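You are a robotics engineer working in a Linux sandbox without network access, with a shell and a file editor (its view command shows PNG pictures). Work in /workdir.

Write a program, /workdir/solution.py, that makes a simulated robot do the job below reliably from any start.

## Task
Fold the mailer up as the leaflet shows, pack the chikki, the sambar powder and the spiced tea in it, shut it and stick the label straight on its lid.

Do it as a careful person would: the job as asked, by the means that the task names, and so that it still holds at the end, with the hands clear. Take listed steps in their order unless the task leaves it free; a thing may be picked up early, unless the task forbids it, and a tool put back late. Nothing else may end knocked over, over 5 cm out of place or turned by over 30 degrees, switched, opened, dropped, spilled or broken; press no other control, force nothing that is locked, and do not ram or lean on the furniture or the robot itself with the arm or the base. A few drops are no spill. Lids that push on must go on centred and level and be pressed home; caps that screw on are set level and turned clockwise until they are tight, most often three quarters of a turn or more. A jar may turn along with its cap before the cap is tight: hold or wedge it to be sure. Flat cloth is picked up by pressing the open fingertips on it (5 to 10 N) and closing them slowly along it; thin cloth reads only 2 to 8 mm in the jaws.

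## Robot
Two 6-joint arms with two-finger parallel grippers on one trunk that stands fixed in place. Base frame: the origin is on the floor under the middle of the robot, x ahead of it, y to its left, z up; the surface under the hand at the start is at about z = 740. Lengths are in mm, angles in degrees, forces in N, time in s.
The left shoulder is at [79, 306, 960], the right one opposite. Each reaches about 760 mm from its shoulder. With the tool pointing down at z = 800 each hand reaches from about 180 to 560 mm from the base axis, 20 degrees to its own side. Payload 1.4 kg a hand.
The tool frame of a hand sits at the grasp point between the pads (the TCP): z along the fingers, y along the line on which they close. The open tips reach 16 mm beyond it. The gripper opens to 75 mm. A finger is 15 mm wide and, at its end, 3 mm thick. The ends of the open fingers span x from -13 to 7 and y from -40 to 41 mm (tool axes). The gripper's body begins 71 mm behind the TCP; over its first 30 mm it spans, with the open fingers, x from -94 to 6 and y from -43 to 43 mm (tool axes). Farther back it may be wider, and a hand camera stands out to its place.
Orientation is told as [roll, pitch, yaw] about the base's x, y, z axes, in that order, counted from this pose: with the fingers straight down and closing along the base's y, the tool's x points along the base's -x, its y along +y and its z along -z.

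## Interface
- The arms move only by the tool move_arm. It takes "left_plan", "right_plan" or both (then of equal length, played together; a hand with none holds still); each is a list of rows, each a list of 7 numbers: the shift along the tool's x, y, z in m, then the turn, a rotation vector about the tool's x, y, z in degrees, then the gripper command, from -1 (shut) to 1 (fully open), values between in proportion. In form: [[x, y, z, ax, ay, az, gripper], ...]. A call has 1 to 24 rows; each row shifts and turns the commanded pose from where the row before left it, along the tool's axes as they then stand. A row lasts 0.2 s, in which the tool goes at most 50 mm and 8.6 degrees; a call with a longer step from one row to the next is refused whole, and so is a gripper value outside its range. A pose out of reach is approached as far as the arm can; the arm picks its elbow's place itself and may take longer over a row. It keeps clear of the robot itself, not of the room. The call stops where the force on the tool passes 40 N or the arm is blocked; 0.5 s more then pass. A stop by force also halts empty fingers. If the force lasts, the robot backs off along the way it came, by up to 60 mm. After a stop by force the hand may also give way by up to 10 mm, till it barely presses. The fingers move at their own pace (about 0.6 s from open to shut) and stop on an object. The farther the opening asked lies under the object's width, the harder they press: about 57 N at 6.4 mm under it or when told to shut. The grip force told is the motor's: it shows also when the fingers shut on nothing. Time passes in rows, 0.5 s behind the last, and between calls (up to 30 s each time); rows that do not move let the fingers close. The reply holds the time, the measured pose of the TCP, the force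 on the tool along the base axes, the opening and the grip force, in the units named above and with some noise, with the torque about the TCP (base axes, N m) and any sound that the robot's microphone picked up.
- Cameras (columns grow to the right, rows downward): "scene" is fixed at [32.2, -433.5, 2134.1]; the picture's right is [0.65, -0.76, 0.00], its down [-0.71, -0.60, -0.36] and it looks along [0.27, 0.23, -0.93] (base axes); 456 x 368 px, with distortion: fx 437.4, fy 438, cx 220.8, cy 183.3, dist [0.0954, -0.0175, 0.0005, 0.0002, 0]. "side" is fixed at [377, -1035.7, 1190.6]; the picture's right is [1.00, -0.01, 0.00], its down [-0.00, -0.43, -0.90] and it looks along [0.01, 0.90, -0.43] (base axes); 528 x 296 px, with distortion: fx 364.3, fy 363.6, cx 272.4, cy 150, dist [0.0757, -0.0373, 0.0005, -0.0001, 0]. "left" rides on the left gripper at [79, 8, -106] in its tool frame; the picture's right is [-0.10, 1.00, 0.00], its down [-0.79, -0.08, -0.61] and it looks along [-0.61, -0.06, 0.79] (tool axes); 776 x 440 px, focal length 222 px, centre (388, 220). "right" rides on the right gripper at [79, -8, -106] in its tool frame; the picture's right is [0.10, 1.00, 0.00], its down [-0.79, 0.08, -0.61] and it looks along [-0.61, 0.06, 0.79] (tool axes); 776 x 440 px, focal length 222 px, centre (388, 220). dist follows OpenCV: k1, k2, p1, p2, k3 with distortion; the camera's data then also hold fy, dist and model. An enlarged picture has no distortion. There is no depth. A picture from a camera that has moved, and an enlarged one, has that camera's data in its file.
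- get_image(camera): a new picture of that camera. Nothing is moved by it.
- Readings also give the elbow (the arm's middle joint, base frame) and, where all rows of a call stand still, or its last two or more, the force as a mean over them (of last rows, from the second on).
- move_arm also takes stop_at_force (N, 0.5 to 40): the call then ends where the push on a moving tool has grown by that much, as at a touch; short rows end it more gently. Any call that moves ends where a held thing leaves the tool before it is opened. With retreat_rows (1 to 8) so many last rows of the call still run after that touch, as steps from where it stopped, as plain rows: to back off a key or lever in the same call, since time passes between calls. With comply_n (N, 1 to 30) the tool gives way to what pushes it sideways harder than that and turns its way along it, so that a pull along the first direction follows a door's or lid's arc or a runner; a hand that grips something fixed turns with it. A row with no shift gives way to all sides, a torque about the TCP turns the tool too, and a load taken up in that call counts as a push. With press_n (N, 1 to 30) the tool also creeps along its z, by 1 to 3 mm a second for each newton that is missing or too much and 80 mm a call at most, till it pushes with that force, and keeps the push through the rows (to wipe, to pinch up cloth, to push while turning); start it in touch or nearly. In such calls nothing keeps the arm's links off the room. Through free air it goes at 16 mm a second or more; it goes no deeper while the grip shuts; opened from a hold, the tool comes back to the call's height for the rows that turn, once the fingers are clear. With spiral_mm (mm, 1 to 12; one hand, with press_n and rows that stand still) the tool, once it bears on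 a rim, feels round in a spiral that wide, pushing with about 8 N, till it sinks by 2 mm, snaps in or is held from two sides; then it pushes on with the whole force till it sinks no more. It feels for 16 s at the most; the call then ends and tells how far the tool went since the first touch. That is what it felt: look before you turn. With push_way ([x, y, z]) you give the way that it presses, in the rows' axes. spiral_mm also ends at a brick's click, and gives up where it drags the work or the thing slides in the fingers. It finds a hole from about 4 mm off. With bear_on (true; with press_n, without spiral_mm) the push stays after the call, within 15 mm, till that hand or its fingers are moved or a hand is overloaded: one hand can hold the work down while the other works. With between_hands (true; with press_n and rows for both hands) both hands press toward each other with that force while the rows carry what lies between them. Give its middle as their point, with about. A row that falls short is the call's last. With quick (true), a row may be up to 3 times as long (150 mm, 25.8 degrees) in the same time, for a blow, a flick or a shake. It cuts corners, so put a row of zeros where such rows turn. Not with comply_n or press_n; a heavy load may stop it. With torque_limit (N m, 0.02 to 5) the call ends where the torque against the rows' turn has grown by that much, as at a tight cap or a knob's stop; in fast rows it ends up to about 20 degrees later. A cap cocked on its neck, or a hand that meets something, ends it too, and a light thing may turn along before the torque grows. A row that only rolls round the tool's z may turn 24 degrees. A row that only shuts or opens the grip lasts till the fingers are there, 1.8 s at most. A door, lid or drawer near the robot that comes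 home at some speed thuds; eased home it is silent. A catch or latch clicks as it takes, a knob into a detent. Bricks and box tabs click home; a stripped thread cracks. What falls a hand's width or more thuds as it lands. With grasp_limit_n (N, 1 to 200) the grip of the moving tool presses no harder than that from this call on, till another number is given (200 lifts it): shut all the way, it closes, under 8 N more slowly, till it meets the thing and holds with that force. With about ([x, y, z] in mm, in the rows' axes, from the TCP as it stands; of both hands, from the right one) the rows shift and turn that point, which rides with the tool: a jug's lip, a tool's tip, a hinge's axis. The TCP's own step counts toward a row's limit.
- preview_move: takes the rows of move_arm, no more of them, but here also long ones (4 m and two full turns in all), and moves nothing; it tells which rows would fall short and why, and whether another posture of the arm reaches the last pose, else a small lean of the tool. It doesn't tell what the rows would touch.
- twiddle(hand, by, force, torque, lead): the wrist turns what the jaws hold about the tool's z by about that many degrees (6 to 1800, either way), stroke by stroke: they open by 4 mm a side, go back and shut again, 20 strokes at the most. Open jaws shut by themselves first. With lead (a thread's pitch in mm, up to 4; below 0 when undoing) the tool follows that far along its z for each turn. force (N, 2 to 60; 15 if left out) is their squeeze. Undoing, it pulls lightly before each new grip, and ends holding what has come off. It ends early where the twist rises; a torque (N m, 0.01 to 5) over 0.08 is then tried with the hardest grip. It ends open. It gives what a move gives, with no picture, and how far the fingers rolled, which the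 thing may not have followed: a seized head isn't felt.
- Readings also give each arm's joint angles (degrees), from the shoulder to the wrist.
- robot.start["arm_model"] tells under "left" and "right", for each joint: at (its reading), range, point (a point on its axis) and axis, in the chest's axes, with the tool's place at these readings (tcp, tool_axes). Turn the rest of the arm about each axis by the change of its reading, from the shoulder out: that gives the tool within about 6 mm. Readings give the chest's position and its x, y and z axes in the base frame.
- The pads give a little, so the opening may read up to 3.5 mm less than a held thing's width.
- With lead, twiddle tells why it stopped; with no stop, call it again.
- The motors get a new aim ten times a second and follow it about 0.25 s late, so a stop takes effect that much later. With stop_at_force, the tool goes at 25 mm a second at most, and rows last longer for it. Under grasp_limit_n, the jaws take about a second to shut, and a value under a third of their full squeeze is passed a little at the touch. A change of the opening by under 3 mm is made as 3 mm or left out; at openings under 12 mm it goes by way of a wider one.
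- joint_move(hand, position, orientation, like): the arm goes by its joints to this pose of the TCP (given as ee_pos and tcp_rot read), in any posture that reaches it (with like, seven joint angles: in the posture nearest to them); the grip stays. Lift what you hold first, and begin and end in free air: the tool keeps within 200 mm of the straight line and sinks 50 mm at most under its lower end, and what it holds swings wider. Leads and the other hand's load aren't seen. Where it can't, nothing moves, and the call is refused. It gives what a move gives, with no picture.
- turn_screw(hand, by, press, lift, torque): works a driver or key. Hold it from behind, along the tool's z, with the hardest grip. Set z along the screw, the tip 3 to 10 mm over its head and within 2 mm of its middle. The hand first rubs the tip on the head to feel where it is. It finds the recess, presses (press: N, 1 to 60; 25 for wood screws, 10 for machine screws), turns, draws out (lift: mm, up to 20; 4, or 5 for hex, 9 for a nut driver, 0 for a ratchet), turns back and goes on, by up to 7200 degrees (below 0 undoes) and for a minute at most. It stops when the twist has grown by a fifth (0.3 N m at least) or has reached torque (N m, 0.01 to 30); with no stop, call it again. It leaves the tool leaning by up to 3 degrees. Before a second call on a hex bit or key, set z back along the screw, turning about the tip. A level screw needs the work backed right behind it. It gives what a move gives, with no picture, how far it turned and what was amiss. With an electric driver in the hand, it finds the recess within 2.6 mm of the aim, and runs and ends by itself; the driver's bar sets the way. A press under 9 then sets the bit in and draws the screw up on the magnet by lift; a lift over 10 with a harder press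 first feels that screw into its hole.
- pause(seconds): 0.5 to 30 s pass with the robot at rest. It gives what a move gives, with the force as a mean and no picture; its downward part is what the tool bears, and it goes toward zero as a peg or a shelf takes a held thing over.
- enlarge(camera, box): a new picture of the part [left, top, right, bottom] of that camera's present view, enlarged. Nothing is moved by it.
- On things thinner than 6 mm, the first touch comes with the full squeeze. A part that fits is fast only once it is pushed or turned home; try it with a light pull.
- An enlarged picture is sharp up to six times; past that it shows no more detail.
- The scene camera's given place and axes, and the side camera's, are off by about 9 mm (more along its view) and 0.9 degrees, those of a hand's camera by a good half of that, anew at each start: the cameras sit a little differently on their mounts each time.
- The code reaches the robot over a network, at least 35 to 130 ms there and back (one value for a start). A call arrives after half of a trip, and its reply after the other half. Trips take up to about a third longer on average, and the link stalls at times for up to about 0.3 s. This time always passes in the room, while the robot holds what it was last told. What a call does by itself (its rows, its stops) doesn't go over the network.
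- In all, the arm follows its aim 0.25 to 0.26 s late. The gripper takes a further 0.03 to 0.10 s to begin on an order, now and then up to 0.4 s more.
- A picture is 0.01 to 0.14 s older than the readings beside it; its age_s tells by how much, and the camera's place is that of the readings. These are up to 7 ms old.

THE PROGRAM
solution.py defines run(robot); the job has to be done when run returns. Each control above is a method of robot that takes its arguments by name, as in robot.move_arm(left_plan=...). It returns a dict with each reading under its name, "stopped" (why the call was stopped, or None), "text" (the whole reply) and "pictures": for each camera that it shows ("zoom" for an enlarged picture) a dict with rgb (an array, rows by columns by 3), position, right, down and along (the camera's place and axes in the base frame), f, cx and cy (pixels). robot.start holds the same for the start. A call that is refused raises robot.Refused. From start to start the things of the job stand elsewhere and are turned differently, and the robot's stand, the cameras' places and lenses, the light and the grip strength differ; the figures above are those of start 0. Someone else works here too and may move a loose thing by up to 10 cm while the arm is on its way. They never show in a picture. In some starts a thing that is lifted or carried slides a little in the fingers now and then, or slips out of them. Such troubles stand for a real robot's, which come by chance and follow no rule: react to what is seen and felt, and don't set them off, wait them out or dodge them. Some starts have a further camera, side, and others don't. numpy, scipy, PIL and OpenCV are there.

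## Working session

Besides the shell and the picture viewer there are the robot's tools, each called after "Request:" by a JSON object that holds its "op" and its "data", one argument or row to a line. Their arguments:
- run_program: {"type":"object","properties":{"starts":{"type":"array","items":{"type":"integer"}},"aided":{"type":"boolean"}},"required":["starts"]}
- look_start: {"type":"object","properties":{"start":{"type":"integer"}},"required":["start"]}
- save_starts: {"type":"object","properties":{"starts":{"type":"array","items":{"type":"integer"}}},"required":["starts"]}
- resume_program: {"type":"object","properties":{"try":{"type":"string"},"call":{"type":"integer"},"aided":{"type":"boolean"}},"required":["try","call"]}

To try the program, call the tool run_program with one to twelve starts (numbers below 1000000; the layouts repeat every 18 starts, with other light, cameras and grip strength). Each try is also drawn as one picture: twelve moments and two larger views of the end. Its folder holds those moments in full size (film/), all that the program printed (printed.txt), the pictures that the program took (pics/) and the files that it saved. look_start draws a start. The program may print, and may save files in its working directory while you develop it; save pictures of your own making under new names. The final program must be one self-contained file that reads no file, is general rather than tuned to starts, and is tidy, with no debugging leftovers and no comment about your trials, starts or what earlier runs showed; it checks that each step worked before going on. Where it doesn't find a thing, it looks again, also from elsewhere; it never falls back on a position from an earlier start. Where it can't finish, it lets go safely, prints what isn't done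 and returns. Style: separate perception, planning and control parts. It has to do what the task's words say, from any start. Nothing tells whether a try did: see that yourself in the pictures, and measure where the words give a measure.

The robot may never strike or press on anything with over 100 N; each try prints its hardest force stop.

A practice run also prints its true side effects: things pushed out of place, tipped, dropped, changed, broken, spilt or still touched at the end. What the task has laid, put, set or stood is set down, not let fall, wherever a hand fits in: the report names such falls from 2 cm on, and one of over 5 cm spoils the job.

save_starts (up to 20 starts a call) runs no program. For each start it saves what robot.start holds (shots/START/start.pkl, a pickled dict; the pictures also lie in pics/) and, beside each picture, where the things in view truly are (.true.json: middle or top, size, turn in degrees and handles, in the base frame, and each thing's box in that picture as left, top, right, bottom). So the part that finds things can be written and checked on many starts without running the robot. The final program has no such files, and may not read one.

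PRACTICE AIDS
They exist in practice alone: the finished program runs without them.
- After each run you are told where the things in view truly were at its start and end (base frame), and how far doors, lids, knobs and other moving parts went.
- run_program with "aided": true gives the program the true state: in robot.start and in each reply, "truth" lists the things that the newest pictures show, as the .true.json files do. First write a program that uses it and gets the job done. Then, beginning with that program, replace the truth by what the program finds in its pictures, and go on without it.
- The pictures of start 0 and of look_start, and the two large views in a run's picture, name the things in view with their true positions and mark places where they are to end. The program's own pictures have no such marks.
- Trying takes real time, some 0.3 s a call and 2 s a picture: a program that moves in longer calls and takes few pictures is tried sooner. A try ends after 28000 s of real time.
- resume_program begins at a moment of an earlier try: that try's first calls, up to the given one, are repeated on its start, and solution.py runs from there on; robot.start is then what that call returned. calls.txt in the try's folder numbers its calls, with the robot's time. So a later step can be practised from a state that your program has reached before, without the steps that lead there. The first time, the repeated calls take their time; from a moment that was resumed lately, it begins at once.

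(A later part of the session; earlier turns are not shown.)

```bash
cd /workdir; cat parts/10_geometry.py parts/15_mailer.py parts/20_kinematics.py parts/25_shapes.py
```

```text
import itertools

import cv2
import numpy as np

# ============================================================================
# Geometry: poses are 4 x 4 matrices, lengths mm, angles degrees
# ============================================================================

EX, EY, EZ = np.eye(3)
FINGERS_DOWN = np.diag([-1.0, 1.0, -1.0])


def vec(*values):
    return np.array(values, float)


def unit(v):
    return v / np.linalg.norm(v)


def cross(a, b):
    return vec(a[1] * b[2] - a[2] * b[1], a[2] * b[0] - a[0] * b[2], a[0] * b[1] - a[1] * b[0])


def sind(angle):
    return np.sin(np.radians(angle))


def cosd(angle):
    return np.cos(np.radians(angle))


def wrap(angle, period=360.0):
    return (angle + period / 2) % period - period / 2


def rot(turn):
    """Rotation matrix of a rotation vector."""
    return cv2.Rodrigues(np.radians(np.asarray(turn, float)))[0]


def turn_of(rotation):
    """Rotation vector of a rotation matrix."""
    skew = vec(rotation[2, 1] - rotation[1, 2], rotation[0, 2] - rotation[2, 0], rotation[1, 0] - rotation[0, 1]) / 2
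    sine, cosine = np.linalg.norm(skew), (np.trace(rotation) - 1) / 2
    if cosine < -0.99:
        return np.degrees(cv2.Rodrigues(np.ascontiguousarray(rotation))[0].ravel())
    return np.degrees(skew * (np.arctan2(sine, cosine) / sine if sine > 1e-9 else 1.0))


def pose(position=(0, 0, 0), rotation=None):
    result = np.eye(4)
    result[:3, 3] = position
    if rotation is not None:
        result[:3, :3] = rotation
    return result


def nudge(six):
    """Pose of a shift and a rotation vector."""
    return pose(six[:3], rot(six[3:6]))


def inverse(frame):
    return pose(-frame[:3, 3] @ frame[:3, :3], frame[:3, :3].T)


def apply(frame, points):
    return np.asarray(points, float) @ frame[:3, :3].T + frame[:3, 3]


def turned(point, turn):
    """Pose that turns about an axis through a point."""
    rotation = rot(turn)
    return pose(point - rotation @ point, rotation)


def difference(a, b):
    """Shift and turn from pose a to pose b, along a's axes."""
    step = inverse(a) @ b
    return np.r_[step[:3, 3], turn_of(step[:3, :3])]


def blend(a, b, part):
    return a @ nudge(difference(a, b) * part)


def shifted(frame, shift):
    return pose(shift) @ frame


def heading(direction):
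    return np.degrees(np.arctan2(direction[1], direction[0]))


# ============================================================================
# The mailer: x along its length, y toward the lid, z up from the table
# ============================================================================

CARD = 3.0
SIDES = (1, -1)


class Panel:
    """A panel of the flat blank: its parent, a point of its crease, the way out from there, and its outline."""

    def __init__(self, parent, crease, out, outline):
        self.parent, self.crease, self.out = parent, vec(*crease, CARD / 2), vec(*out, 0)
        self.axis, self.outline = cross(self.out, EZ), np.array(outline, float)

    def bend(self, angle):
        return turned(self.crease, self.axis * angle)


def mirrored(half, axis):
    """An outline from one half of it."""
    flip = vec(-1, 1) if axis == 0 else vec(1, -1)
    return list(half) + [point * flip for point in np.array(half, float)[::-1]]


def make_panels():
    notch = [(11 * cosd(a), -121.3 + 11 * sind(a)) for a in (0, 36, 72)]
    corner = [(60.3 + 22 * cosd(a), 271.8 + 22 * sind(a)) for a in (0, 30, 60, 90)]
    ear = np.array([(94.8, 62), (146, 62), (150, 66), (150, 103.5), (125, 117.7), (94.8, 120)])
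    wing = np.array([(87, 124), (103.5, 129.7), (114, 137), (125, 149.5), (135, 163), (140.8, 173.5), (140.8, 211.5),
                     (87, 230.5)])
    panels = {
        "base": Panel(None, (0, 59), (0, -1), mirrored([(98.2, -59), (98.2, 59)], 0)),
        "front": Panel("base", (0, -59), (0, -1), mirrored([(94.8, -59), (94.8, -121.3)] + notch, 0)),
        "back": Panel("base", (0, 59), (0, 1), mirrored([(94.8, 59), (94.8, 121.7)], 0)),
        "lid": Panel("back", (0, 121.7), (0, 1), mirrored([(87, 121.7), (87, 236.6)], 0)),
        "flap": Panel("lid", (0, 236.6), (0, 1), mirrored([(82.3, 236.6)] + corner, 0)),
    }
    for s in SIDES:
        def strip(parent, half):
            return Panel(parent, (s * half[0][0], 0), (s, 0), mirrored([(s * x, y) for x, y in half], 1))

        panels["front ear", s] = Panel("front", (s * 94.8, -91), (s, 0), ear * (s, -1))
        panels["back ear", s] = Panel("back", (s * 94.8, 91), (s, 0), ear * (s, 1))
        panels["wing", s] = Panel("lid", (s * 87, 177), (s, 0), wing * (s, 1))
        panels["outer", s] = strip("base", [(98.2, 60.3), (161.2, 60.3)])
        panels["top", s] = strip(("outer", s), [(161.2, 56.4), (168.1, 56.4)])
        panels["inner", s] = strip(("top", s), [(168.1, 56.2), (229.5, 52.5), (229.5, 42), (232, 42), (232, 20),
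                                                (229.5, 20)])
    return panels


PANELS = make_panels()
NAMES = list(PANELS)
SLOTS = [np.array([(89.3, 19), (94.5, 19), (94.5, 43), (89.3, 43)]) * (s, t) for s in SIDES for t in SIDES]


def placed(name, angles):
    """The pose that takes a panel from the flat blank to where these crease angles put it.

    The base has an angle, too: the weight of the lid can tip it up about its back crease.
    """
    panel = PANELS[name]
    bend = panel.bend(angles.get(name, 0.0))
    return bend if panel.parent is None else placed(panel.parent, angles) @ bend


def all_placed(angles):
    frames = {None: np.eye(4)}
    for name, panel in PANELS.items():
        frames[name] = frames[panel.parent] @ panel.bend(angles.get(name, 0.0))
    return np.array([frames[name] for name in NAMES])


def hangs_on(name, other):
    return name is not None and (name == other or hangs_on(PANELS[name].parent, other))

# ============================================================================
# The arms' kinematics
# ============================================================================

class Linkage:
    """Closed-form kinematics of one arm, with its measures from the robot's arm model.

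    The six angles are: swing, shoulder, elbow, wrist pitch, wrist yaw, roll.
    """

    LIMITS = np.array([[-140, 140], [-88, 118], [2, 175], [-88, 88], [-88, 88], [-118, 118]], float)

    def __init__(self, model, chest):
        used = [i for i, (low, high) in enumerate(model["range"]) if high > low]
        point, axis = np.array(model["point"])[used] + chest, np.array(model["axis"])[used]
        tcp, (tool_x, _, tool_z) = np.array(model["tcp"]) + chest, np.array(model["tool_axes"])
        self.foot = vec(point[0, 0], point[0, 1], point[1, 2])
        self.offset = np.linalg.norm(point[1, :2] - point[0, :2])
        self.upper = np.linalg.norm(point[2] - point[1])
        self.fore = np.linalg.norm(point[3] - point[2])
        bend = np.arccos(unit(point[2] - point[1]) @ unit(point[3] - point[2]))
        self.crank = model["at"][used[2]] - np.degrees(bend)
        wrist = point[4] - axis[4] * ((point[4] - point[3]) @ axis[4])
        self.wrist = np.linalg.norm(wrist - point[3])
        self.tool = vec((tcp - wrist) @ tool_x, 0, (tcp - wrist) @ tool_z)

    def chain(self, q):
        """The TCP's pose, and a point and the axis of each joint."""
        out, side = vec(cosd(q[0]), sind(q[0]), 0), vec(-sind(q[0]), cosd(q[0]), 0)
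        fore, pitch = q[1] + q[2] - self.crank, q[1] + q[2] + q[3] - 90
        ahead, above = out * cosd(pitch) - EZ * sind(pitch), out * sind(pitch) + EZ * cosd(pitch)
        shoulder = self.foot + self.offset * out
        elbow = shoulder + self.upper * (out * sind(q[1]) + EZ * cosd(q[1]))
        knuckle = elbow + self.fore * (out * sind(fore) + EZ * cosd(fore))
        wrist = knuckle + self.wrist * ahead
        z, across = ahead * cosd(q[4]) + side * sind(q[4]), side * cosd(q[4]) - ahead * sind(q[4])
        axes = np.stack([across * sind(q[5]) - above * cosd(q[5]), across * cosd(q[5]) + above * sind(q[5]), z], 1)
        points = np.array([self.foot, shoulder, elbow, knuckle, wrist, wrist])
        return pose(wrist + axes @ self.tool, axes), points, np.array([EZ, side, side, side, above, z])

    def forward(self, q):
        return self.chain(q)[0]

    def solve(self, tcp):
        """Joint angles for a pose, and their least distance from a limit (below 0: out of reach)."""
        x, y, z = tcp[:3, :3].T
        reach = tcp[:3, 3] - tcp[:3, :3] @ self.tool - self.foot
        swing = heading(reach)
        out, side = vec(cosd(swing), sind(swing), 0), vec(-sind(swing), cosd(swing), 0)
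        pitch = heading((z @ out, -z[2]))
        above = out * sind(pitch) + EZ * cosd(pitch)
        u = np.hypot(reach[0], reach[1]) - self.offset - self.wrist * cosd(pitch)
        v = reach[2] + self.wrist * sind(pitch)
        cosine = (u * u + v * v - self.upper ** 2 - self.fore ** 2) / (2 * self.upper * self.fore)
        bend = np.degrees(np.arccos(np.clip(cosine, -1, 1)))
        shoulder = heading((v, u)) - heading((self.upper + self.fore * cosd(bend), self.fore * sind(bend)))
        elbow = bend + self.crank
        q = vec(swing, shoulder, elbow, pitch + 90 - shoulder - elbow,
                np.degrees(np.arcsin(np.clip(z @ side, -1, 1))), heading((-x @ above, y @ above)))
        stretch = (self.upper + self.fore - np.hypot(u, v) - 4) / 2
        return q, min(np.minimum(q - self.LIMITS[:, 0], self.LIMITS[:, 1] - q).min(), stretch)


class Errors:
    """How an arm and its camera truly differ from their readings."""

    # joint zeros, the foot's pose, sag per metre of lever, the camera's pose on the hand, the last posture's own part
    SPREAD = np.r_[1, 1, 1, 2.5, 2.5, 3, [4] * 3, [0.7] * 3, [1.5] * 4, [6] * 3, [0.6] * 3, [0.25] * 3, [0.6] * 3]
    LOCAL = slice(22, 28)

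    def __init__(self, linkage, mount):
        self.linkage, self.mount, self.values = linkage, mount, np.zeros(len(self.SPREAD))
        self.posture = np.zeros(6)

    def likeness(self, q):
        """How much of what was seen at the last posture holds at this one."""
        return np.exp(-((q - self.posture) ** 2).sum() / (2 * 45 ** 2))

    def joint_error(self, q):
        tcp, points, axes = self.linkage.chain(q)
        lever = apply(tcp, (-40, 0, -110)) - points
        torque = (lever[:, 0] * axes[:, 1] - lever[:, 1] * axes[:, 0]) / 1000
        return self.values[:6] + np.r_[0, self.values[12:16], 0] * torque + self.values[self.LOCAL] * self.likeness(q)

    def foot_error(self):
        return pose(self.values[6:9]) @ turned(self.linkage.foot, self.values[9:12])

    def true_tcp(self, q):
        return self.foot_error() @ self.linkage.forward(q + self.joint_error(q))

    def true_mount(self):
        return pose(self.mount[:3, 3] + self.values[16:19], rot(self.values[19:22]) @ self.mount[:3, :3])

    def reading_for(self, tcp):
        """The joint readings at which the TCP truly has this pose, and their distance from a limit."""
        q, margin = self.linkage.solve(inverse(self.foot_error()) @ tcp)
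        q = q - self.joint_error(q)
        limits = self.linkage.LIMITS
        return q, min(margin + 3, np.minimum(q - limits[:, 0], limits[:, 1] - q).min())


def read_pose(position, angles):
    """Pose of a position and [roll, pitch, yaw] as the robot tells them."""
    return pose(position, rot(EZ * angles[2]) @ rot(EY * angles[1]) @ rot(EX * angles[0]) @ FINGERS_DOWN)


def told_angles(tcp):
    r = tcp[:3, :3] @ FINGERS_DOWN
    return [heading((r[2, 2], r[2, 1])), heading((np.hypot(r[0, 0], r[1, 0]), -r[2, 0])), heading(r[:, 0])]


# ============================================================================
# The room that a hand takes up, as balls in its tool frame
# ============================================================================

def make_hand_balls():
    """Rows of x, y, z, radius and the side (0 for the body) that a ball moves to as the jaws open."""
    balls = []
    for back in (2, 6, 11, 17, 24, 32, 41, 51, 62):
        radius = np.interp(back, (0, 20, 40, 55, 68), (3, 9, 15, 20, 25)) / 2
        heel = np.interp(back, (0, 20, 40, 55, 68), (-8, -23, -45, -68, -95))
        for x in np.linspace(7 - radius, heel + radius, 2 + int((7 - heel) / (2.2 * radius + 3))):
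            balls += [(x, s * radius, 16 - back, radius, s) for s in SIDES]
    balls += [(x, y, -73, 13, 0) for x in (-7, -32, -57, -82) for y in (-37, -12, 12, 37)]
    balls += [(-44, 0, z, 33, 0) for z in (-105, -135, -165, -195)]
    balls += [(x, 0, z, 11, 0) for x, z in ((0, -125), (20, -128), (40, -131), (62, -131))]
    return np.array(balls + [(88, 0, -118, 22, 0)], float)


HAND_BALLS = make_hand_balls()
FINGERTIPS = HAND_BALLS[:, 2] > -4


def hand_balls(tcp, gap):
    return apply(tcp, HAND_BALLS[:, :3] + np.outer(HAND_BALLS[:, 4], EY) * gap / 2), HAND_BALLS[:, 3]


def arm_balls(errors, q, gap):
    """Centres and radii of balls that cover a hand, its wrist and its forearm."""
    tcp, (_, _, elbow, knuckle, wrist, _), axes = errors.linkage.chain(q + errors.joint_error(q))
    centres, radii = hand_balls(tcp, gap)
    links = [wrist + axes[4] * 35, wrist + axes[4] * 65, (wrist + knuckle) / 2 + axes[4] * 45]
    links += [knuckle + (elbow - knuckle) * part for part in (0, 0.15, 0.3, 0.45, 0.6, 0.8, 1)]
    return apply(errors.foot_error(), np.vstack([centres, links])), np.r_[radii, 33, 33, 33, 42, 38, 36, 36, 36, 38, 45]


def ball_gap(a, b):
    """The least room between two sets of balls."""
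    squares = (a[0] ** 2).sum(1)[:, None] + (b[0] ** 2).sum(1) - 2 * a[0] @ b[0].T
    return (np.sqrt(np.maximum(squares, 0)) - a[1][:, None] - b[1]).min()
```

```bash
cd /workdir; cat parts/30_camera.py parts/32_sketch.py parts/34_belief.py
```

```text
# ============================================================================
# Perception: pictures
# ============================================================================

TINT_OVER_TABLE = vec(0.22, 0.19)  # log(R/G) and log(G/B) of the card, less those of the table


def camera_pose(picture):
    axes = np.stack([picture["right"], picture["down"], picture["along"]], 1)
    u, _, vt = np.linalg.svd(axes)
    return pose(picture["position"], u @ vt)


def tint(colours):
    logs = np.log(np.asarray(colours, np.float32) + 4)
    return logs[..., :2] - logs[..., 1:]


def step(value, low, high):
    return np.clip((value - low) / (high - low), 0, 1)


def dot(a, b):
    return (a * b).sum(-1)


def units(vectors):
    return vectors / (np.linalg.norm(vectors, axis=-1, keepdims=True) + 1e-9)


class View:
    """One picture; points are given in its camera's frame."""

    def __init__(self, picture):
        self.rgb = cv2.GaussianBlur(picture["rgb"].astype(np.float32), (0, 0), 0.6)
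        self.f, self.centre = picture["f"], vec(picture["cx"], picture["cy"]) - 0.5
        self.size = vec(*self.rgb.shape[1::-1])
        self.robot_depth = np.full(self.rgb.shape[:2], 1e4, np.float32)
        self.card = vec(150, 128, 98)

    def project(self, points):
        return points[..., :2] / np.maximum(points[..., 2:], 1) * self.f + self.centre

    def rays(self, pixels):
        return np.concatenate([(pixels - self.centre) / self.f, np.ones_like(pixels[..., :1])], -1)

    def at(self, pixels, image=None, how=cv2.INTER_LINEAR):
        image = self.rgb if image is None else image
        grid = pixels.reshape(max(len(pixels), 1), -1, 2).astype(np.float32)
        found = cv2.remap(image, grid, None, how, borderMode=cv2.BORDER_REPLICATE) if pixels.size else np.zeros(0)
        return found.reshape(pixels.shape[:-1] + image.shape[2:])

    def hide(self, centres, radii):
        """Marks what these balls of the robot cover."""
        for index in np.argsort(-centres[:, 2]):
            centre, radius = centres[index], radii[index] + 2
            if centre[2] > radius:
                pixel = self.project(centre)
                width = radius * self.f / centre[2]
                axes = int(width * np.linalg.norm(centre) / centre[2] + 2), int(width + 2)
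                if np.abs(pixel).max() < 5000:
                    cv2.ellipse(self.robot_depth, (int(pixel[0]), int(pixel[1])), axes, heading(centre), 0, 360,
                                float(centre[2] - radius), -1)

    def shows(self, points, border=4):
        pixels = self.project(points)
        inside = (pixels > border).all(-1) & (pixels < self.size - 1 - border).all(-1) & (points[..., 2] > 25)
        return inside & (self.at(pixels, self.robot_depth, cv2.INTER_NEAREST) > points[..., 2])

    def cardness(self, colours):
        """From 0 to 1: how much colours look like the card, lit or shaded."""
        off, way = tint(colours) - tint(self.card), unit(TINT_OVER_TABLE)
        along, across = off @ way, off @ vec(-way[1], way[0])
        return (step(along, -0.2, -0.09) * step(along, 0.6, 0.4) * step(np.abs(across), 0.26, 0.13)
                * step(colours.sum(-1) / self.card.sum(), 0.1, 0.25))

    def learn_card(self, colours):
        """Takes the card's colour from samples that are mostly of card."""
        for _ in range(2):
            chosen = colours[self.cardness(colours) > 0.3]
            if len(chosen) > 20:
                bright = chosen.sum(1) >= np.percentile(chosen.sum(1), 40)
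                self.card = np.median(chosen[bright], 0).astype(float)

    def edges(self, pixels, normals, reach, bare, count=4):
        """Offsets and strengths of the places along each normal where card ends; bare: no card lies beyond."""
        offsets = np.arange(-2 * int(reach) - 6, 2 * int(reach) + 7) / 2
        line = pixels[:, None] + normals[:, None] * offsets[:, None]
        beside = (normals[:, ::-1] * (1.4, -1.4))[:, None]
        colours = (self.at(line - beside) + self.at(line) + self.at(line + beside)) / 3
        relative = colours / self.card
        shade, hue = relative.mean(-1), 1.5 * (relative[..., 0] - relative[..., 2])
        fall, change = shade[:, 3:-7] - shade[:, 7:-3], hue[:, 3:-7] - hue[:, 7:-3]
        size = np.hypot(fall, np.maximum(change, 0))
        before, middle, after = size[:, :-2], size[:, 1:-1], size[:, 2:]
        within, beyond = colours[:, 1:-11], colours[:, 11:-1]
        strength = ((middle > before) & (middle >= after)) * self.cardness(within)
        strength *= step(middle / (shade[:, 1:-11] + 0.3), 0.06, 0.22)
        unchanged = self.cardness(beyond) * step(fall[:, 1:-1] / (shade[:, 1:-11] + 0.3), 0.25, 0.05)
        strength *= 1 - unchanged * np.where(bare, 0.85, 0.3)[:, None]
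        place = offsets[6:-6] + 0.25 * (after - before) / np.maximum(2 * middle - before - after, 1e-6).clip(
            np.abs(after - before))
        best = np.argsort(-strength * (1 - 0.5 * np.abs(offsets[6:-6]) / reach), 1)[:, :count]
        return np.take_along_axis(place, best, 1), np.take_along_axis(strength, best, 1)


# ============================================================================
# Perception: the mailer as a camera would see it
# ============================================================================

class Blank:
    """The flat blank as a map of its panels, and points along its cut edges and creases."""

    CORNER, SCALE = vec(-240, -130), 4

    def __init__(self):
        self.map = np.full((430 * self.SCALE, 480 * self.SCALE), -1, np.int8)
        shapes = [(index, panel.outline) for index, panel in enumerate(PANELS.values())]
        for index, outline in shapes + [(-1, slot) for slot in SLOTS]:
            corners = np.round(((outline - self.CORNER) * self.SCALE - 0.5) * 8).astype(np.int32)
            cv2.fillPoly(self.map, [corners], index, shift=3)
        self.parent = np.array([NAMES.index(panel.parent or "base") for panel in PANELS.values()])
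        self.lineage = np.array([[hangs_on(name, other) for other in NAMES] for name in NAMES])
        rows = np.vstack([self.rim(index, outline) for index, outline in shapes + [(0, slot) for slot in SLOTS]])
        self.points, self.out = np.c_[rows[:, :2], np.zeros(len(rows))], np.c_[rows[:, 2:4], np.zeros(len(rows))]
        self.panel, self.crease = rows[:, 4].astype(int), rows[:, 5] > 0
        grid = np.mgrid[-235:240:12, -125:295:12].reshape(2, -1).T
        self.inside = np.c_[grid, np.full(len(grid), CARD / 2)][self.panel_at(grid) >= 0]

    def panel_at(self, points):
        cell = ((points[..., :2] - self.CORNER) * self.SCALE).clip(0, vec(*self.map.shape[::-1]) - 1).astype(int)
        return self.map[cell[..., 1], cell[..., 0]]

    def rim(self, index, outline):
        """Rows of x, y, the way out, the panel, and whether it is the panel's crease."""
        rows = []
        for a, b in zip(outline, np.roll(outline, -1, 0)):
            count = int(np.linalg.norm(b - a) / 5 + 0.4)
            for part in (np.arange(count) + 0.5) / max(count, 1):
                point, out = a + (b - a) * part, unit(b - a)[::-1] * (1, -1)
                if self.panel_at(point - 0.8 * out) != index:
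                    out = -out
                beyond = self.panel_at(point + 0.8 * out)
                if beyond < 0 or beyond == self.parent[index] != index:
                    rows.append((*point, *out, index, beyond >= 0))
        return np.array(rows, float)


BLANK = Blank()


def cast(frames, eye, rays):
    """For rays from an eye: how far along each the nearest panel lies, and which it is (-1: none)."""
    origins = np.einsum("pi,pij->pj", eye - frames[:, :3, 3], frames[:, :3, :3])
    ways = rays @ frames[:, :3, :3]
    face = np.where(origins[:, 2] > CARD / 2, CARD, 0)
    far = (face - origins[:, 2])[:, None] / (ways[..., 2] + 1e-9)
    hit = BLANK.panel_at(origins[:, None] + ways * far[..., None]) == np.arange(len(frames))[:, None]
    far = np.where(hit & (far > 0), far, np.inf)
    return far.min(0), np.where(np.isfinite(far.min(0)), far.argmin(0), -1)


class Sketch:
    """The edges of the mailer that a camera sees, and how they shift in its picture as the mailer changes."""

    def __init__(self, view, camera, angles, among=slice(None)):
        """camera: its pose in the mailer's frame."""
        self.view, frames, eye = view, all_placed(angles), camera[:3, 3]
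        panel, crease = BLANK.panel[among], BLANK.crease[among]
        turn = frames[panel, :3, :3]
        points = np.einsum("nij,nj->ni", turn, BLANK.points[among]) + frames[panel, :3, 3] + turn[..., 2] * CARD / 2
        out = np.einsum("nij,nj->ni", turn, BLANK.out[among])
        outward = units(np.cross(np.cross(turn[..., 2], out), points - eye))
        outward *= np.sign(dot(outward, out))[:, None]
        facing = turn[..., 2] * np.sign(dot(eye - points, turn[..., 2]))[:, None]
        points = points + np.where(crease[:, None], outward, facing) * CARD / 2
        onward = np.einsum("nij,nj->ni", frames[BLANK.parent[panel], :3, :3], BLANK.out[among])
        seen, slope = apply(inverse(camera), points), (outward @ camera[:3, :3])[:, :2]
        gain = view.f / np.maximum(seen[:, 2], 1) / (np.linalg.norm(slope, axis=1) + 1e-6)
        keep = np.flatnonzero(view.shows(seen) & (~crease | (dot(onward, outward) < -0.1)))
        points, outward, gain = points[keep], outward[keep], gain[keep]
        aside = outward * (1.5 + 2 / gain)[:, None]
        far, hit = cast(frames, eye, np.vstack([points - aside, points + aside]) - eye)
        (far_in, far_out), (hit_in, hit_out) = far.reshape(2, -1), hit.reshape(2, -1)
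        near = 1 - 7 / np.linalg.norm(points - eye, axis=1)
        good = (hit_in >= 0) & ((hit_in == panel[keep]) | (far_in > near)) & (far_out > near)
        good &= ~crease[keep] | (hit_out < 0) | (far_out > 3 - 2 * near)
        keep, points, outward, gain = keep[good], points[good], outward[good], gain[good]
        self.panel, self.bare, self.gain = panel[keep], hit_out[good] < 0, gain
        self.pixels, self.normals = view.project(seen[keep]), units(slope[keep])
        creases = np.array([apply(frame, each.crease) for frame, each in zip(frames, PANELS.values())])
        axes = np.array([frame[:3, :3] @ each.axis for frame, each in zip(frames, PANELS.values())])
        moment = np.cross(points, outward)
        bends = (moment @ axes.T - outward @ np.cross(axes, creases).T) * BLANK.lineage[self.panel]
        self.slopes = np.c_[outward, np.radians(moment), np.radians(bends)] * gain[:, None]

    def edges(self, reach):
        return self.view.edges(self.pixels, self.normals, reach, self.bare)

    def matches(self, width=1.5):
        """From 0 to 1: how well each edge point meets an edge in the picture."""
        offsets, strengths = self.edges(2 * width + 1)
        return (strengths * np.exp(-0.5 * (offsets / width) ** 2)).max(1, initial=0)


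# ============================================================================
# Perception: what is known of the mailer and of the robot's own errors
# ============================================================================

class Belief:
    """A Kalman filter over the mailer's place, its crease angles and the errors of each camera's pose."""

    PLACE, FOLDS = slice(0, 4), slice(4, 4 + len(NAMES))

    def __init__(self, eyes):
        """eyes: for each camera an object with the values of its errors and their SPREAD."""
        spreads = [np.r_[100, 100, 6, 50, np.full(len(NAMES), 0.3)]] + [eye.SPREAD for eye in eyes]
        ends = np.cumsum([len(spread) for spread in spreads])
        self.values, self.covariance = np.zeros(ends[-1]), np.diag(np.concatenate(spreads) ** 2)
        self.values[2] = 740
        self.part = {eye: np.arange(first, last) for eye, first, last in zip(eyes, ends, ends[1:])}
        for eye, part in self.part.items():
            eye.values = self.values[part[0]:part[-1] + 1]

    @property
    def frame(self):
        return pose(self.values[:3], rot(EZ * self.values[3]))

    @property
    def angles(self):
        return dict(zip(NAMES, self.values[self.FOLDS].tolist()))

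    def index(self, name):
        return self.FOLDS.start + NAMES.index(name)

    def spread(self, name):
        return np.sqrt(self.covariance[self.index(name), self.index(name)])

    def assume(self, index, value, spread):
        self.values[index] = value
        self.covariance[index], self.covariance[:, index] = 0, 0
        self.covariance[index, index] = np.square(spread)

    def expect(self, name, angle, spread):
        self.assume(self.index(name), angle, spread)

    def loosen(self, shift=0.0, turn=0.0, folds=0.0):
        """Allows for what may have moved unseen."""
        added = np.r_[shift, shift, 0, turn, np.broadcast_to(folds, len(NAMES))] ** 2
        self.covariance[np.diag_indices(len(added))] += added

    def new_posture(self, errors, q):
        local, kept = self.part[errors][errors.LOCAL], 0.97 * errors.likeness(q)
        self.values[local] *= kept
        self.covariance[local] *= kept
        self.covariance[:, local] *= kept
        self.covariance[local, local] += (1 - kept ** 2) * errors.SPREAD[errors.LOCAL] ** 2
        errors.posture = q

    def slopes(self, measure, indices):
        """How a function of the belief changes with each of these values."""
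        start = measure()
        result = np.zeros((len(start), len(self.values)))
        for index in indices:
            self.values[index] += 0.01
            result[:, index] = (measure() - start) / 0.01
            self.values[index] -= 0.01
        return result

    def observe(self, measure, seen, noise, indices):
        """Takes in that a function of the belief was seen to have this value."""
        prior, information = self.values.copy(), np.diag(np.broadcast_to(noise, len(seen)) ** -2.0)
        for _ in range(3):
            slopes = self.slopes(measure, indices)
            across = self.covariance @ slopes.T
            surprise = seen - measure() + slopes @ (self.values - prior)
            self.values[:] = prior + across @ np.linalg.solve(slopes @ across + np.linalg.inv(information), surprise)
        self.settle(slopes, information)

    def settle(self, slopes, information):
        """Narrows the covariance by what a measurement told."""
        across = self.covariance @ slopes.T
        self.covariance -= across @ np.linalg.solve(np.eye(len(slopes)) + information @ slopes @ across,
                                                    information @ across.T)
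        self.covariance = (self.covariance + self.covariance.T) / 2


class Fit:
    """Bends the belief till its sketch of the mailer lies on the edges in one picture."""

    NOISE = 2.0  # pixels; well above the scatter, since neighbouring points err alike

    def __init__(self, belief, view, eye, camera):
        """camera: a function that gives the camera's pose in the base frame as now believed."""
        self.belief, self.view, self.camera = belief, view, camera
        self.prior = belief.values.copy()
        start = inverse(camera()) @ belief.frame
        rigid = belief.slopes(lambda: difference(start, inverse(camera()) @ belief.frame),
                              np.r_[0:4, belief.part[eye]])
        self.slopes = np.vstack([rigid, np.eye(len(self.prior))[belief.FOLDS]])
        self.across = belief.covariance @ self.slopes.T
        self.information = np.zeros((len(self.slopes),) * 2)

    def sketch(self, angles=None, among=slice(None)):
        return Sketch(self.view, inverse(self.belief.frame) @ self.camera(), angles or self.belief.angles, among)

    def learn_card(self):
        frames = all_placed(self.belief.angles)[BLANK.panel_at(BLANK.inside)]
        points = np.einsum("nij,nj->ni", frames[:, :3, :3], BLANK.inside) + frames[:, :3, 3]
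        seen = apply(inverse(self.camera()) @ self.belief.frame, points)
        self.view.learn_card(self.view.at(self.view.project(seen[self.view.shows(seen)])))

    def refine(self, width=1.0, rounds=8):
        """Draws each edge point to the edges near it, the likelier the harder, while the search narrows."""
        values, spread = self.belief.values, self.slopes @ self.across
        search, same = spread * width ** 2, np.eye(len(spread))
        for _ in range(rounds):
            sketch = self.sketch()
            if len(sketch.pixels) < 10:
                return
            slopes, start = sketch.slopes, self.slopes @ (values - self.prior)
            variance = np.minimum(dot(slopes @ search, slopes), 25 ** 2) + 0.6
            offsets, strengths = sketch.edges(min(2.5 * np.sqrt(variance.max()) + 2, 60))
            change = start
            for _ in range(3):
                misses = offsets - (slopes @ (change - start))[:, None]
                chances = strengths * np.exp(-0.5 * misses ** 2 / variance[:, None])
                total = chances.sum(1) + 1e-9
                targets = dot(chances, offsets) / total + slopes @ start
                weights = total / (total + 0.15) * np.minimum(total, 1) ** 0.3 / (self.NOISE ** 2 + 2 * variance)
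                self.information = slopes.T @ (slopes * weights[:, None])
                pull = np.linalg.solve(same + self.information @ spread, slopes.T @ (weights * targets))
                change = spread @ pull
            values[:] = self.prior + self.across @ pull
            search = 0.35 * search + 0.65 * width * np.linalg.solve(same + spread @ self.information, spread)

    def locate(self, yaws, reach):
        """Moves the believed mailer to where its outline best covers the card-coloured part of the table."""
        belief, cell = self.belief, 6
        frame, camera = belief.frame, self.camera()
        count = int(reach / cell) + 60
        ground = np.mgrid[-count:count + 1, -count:count + 1].transpose(1, 2, 0) * cell + frame[:2, 3]
        seen = apply(inverse(camera), np.dstack([ground, np.full(ground.shape[:2], frame[2, 3])]))
        evidence = (self.view.cardness(self.view.at(self.view.project(seen))) - 0.5) * self.view.shows(seen)
        frames, found = all_placed(belief.angles), []
        for yaw in yaws:
            shadow = np.zeros((121, 121), np.uint8)
            for place, panel in zip(frames, PANELS.values()):
                corners = apply(pose(frame[:3, 3], rot(EZ * yaw)) @ place, np.insert(panel.outline, 2, CARD, 1))
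                rays = corners - camera[:3, 3]
                cast_on = camera[:3, 3] + rays * (frame[2, 3] - camera[2, 3]) / np.minimum(rays[:, 2:], -20)
                cv2.fillPoly(shadow, [np.int32((cast_on - frame[:3, 3])[:, 1::-1] / cell + 60.5)], 1)
            pattern = 2 * np.float32(shadow) - cv2.dilate(shadow, np.ones((11, 11)))
            _, score, _, where = cv2.minMaxLoc(cv2.matchTemplate(np.float32(evidence), pattern, cv2.TM_CCORR))
            found.append((score, *ground[where[1] + 60, where[0] + 60], yaw))
        return max(found)[1:]

    def scan(self, name, candidates):
        """The crease angle among these at which most of the edges that it moves are met."""
        among = BLANK.lineage[BLANK.panel, NAMES.index(name)]
        scores = [(self.sketch({**self.belief.angles, name: angle}, among).matches(2.5) - 0.4).sum()
                  for angle in candidates]
        return candidates[int(np.argmax(scores))], max(scores)

    def quality(self):
        """The share of the edge points in view that meet an edge, and their number."""
        matches = self.sketch().matches()
        return matches.sum() / (len(matches) + 5), len(matches)

    def accept(self):
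        self.belief.settle(self.slopes, self.information)

    def reject(self):
        self.belief.values[:] = self.prior
```

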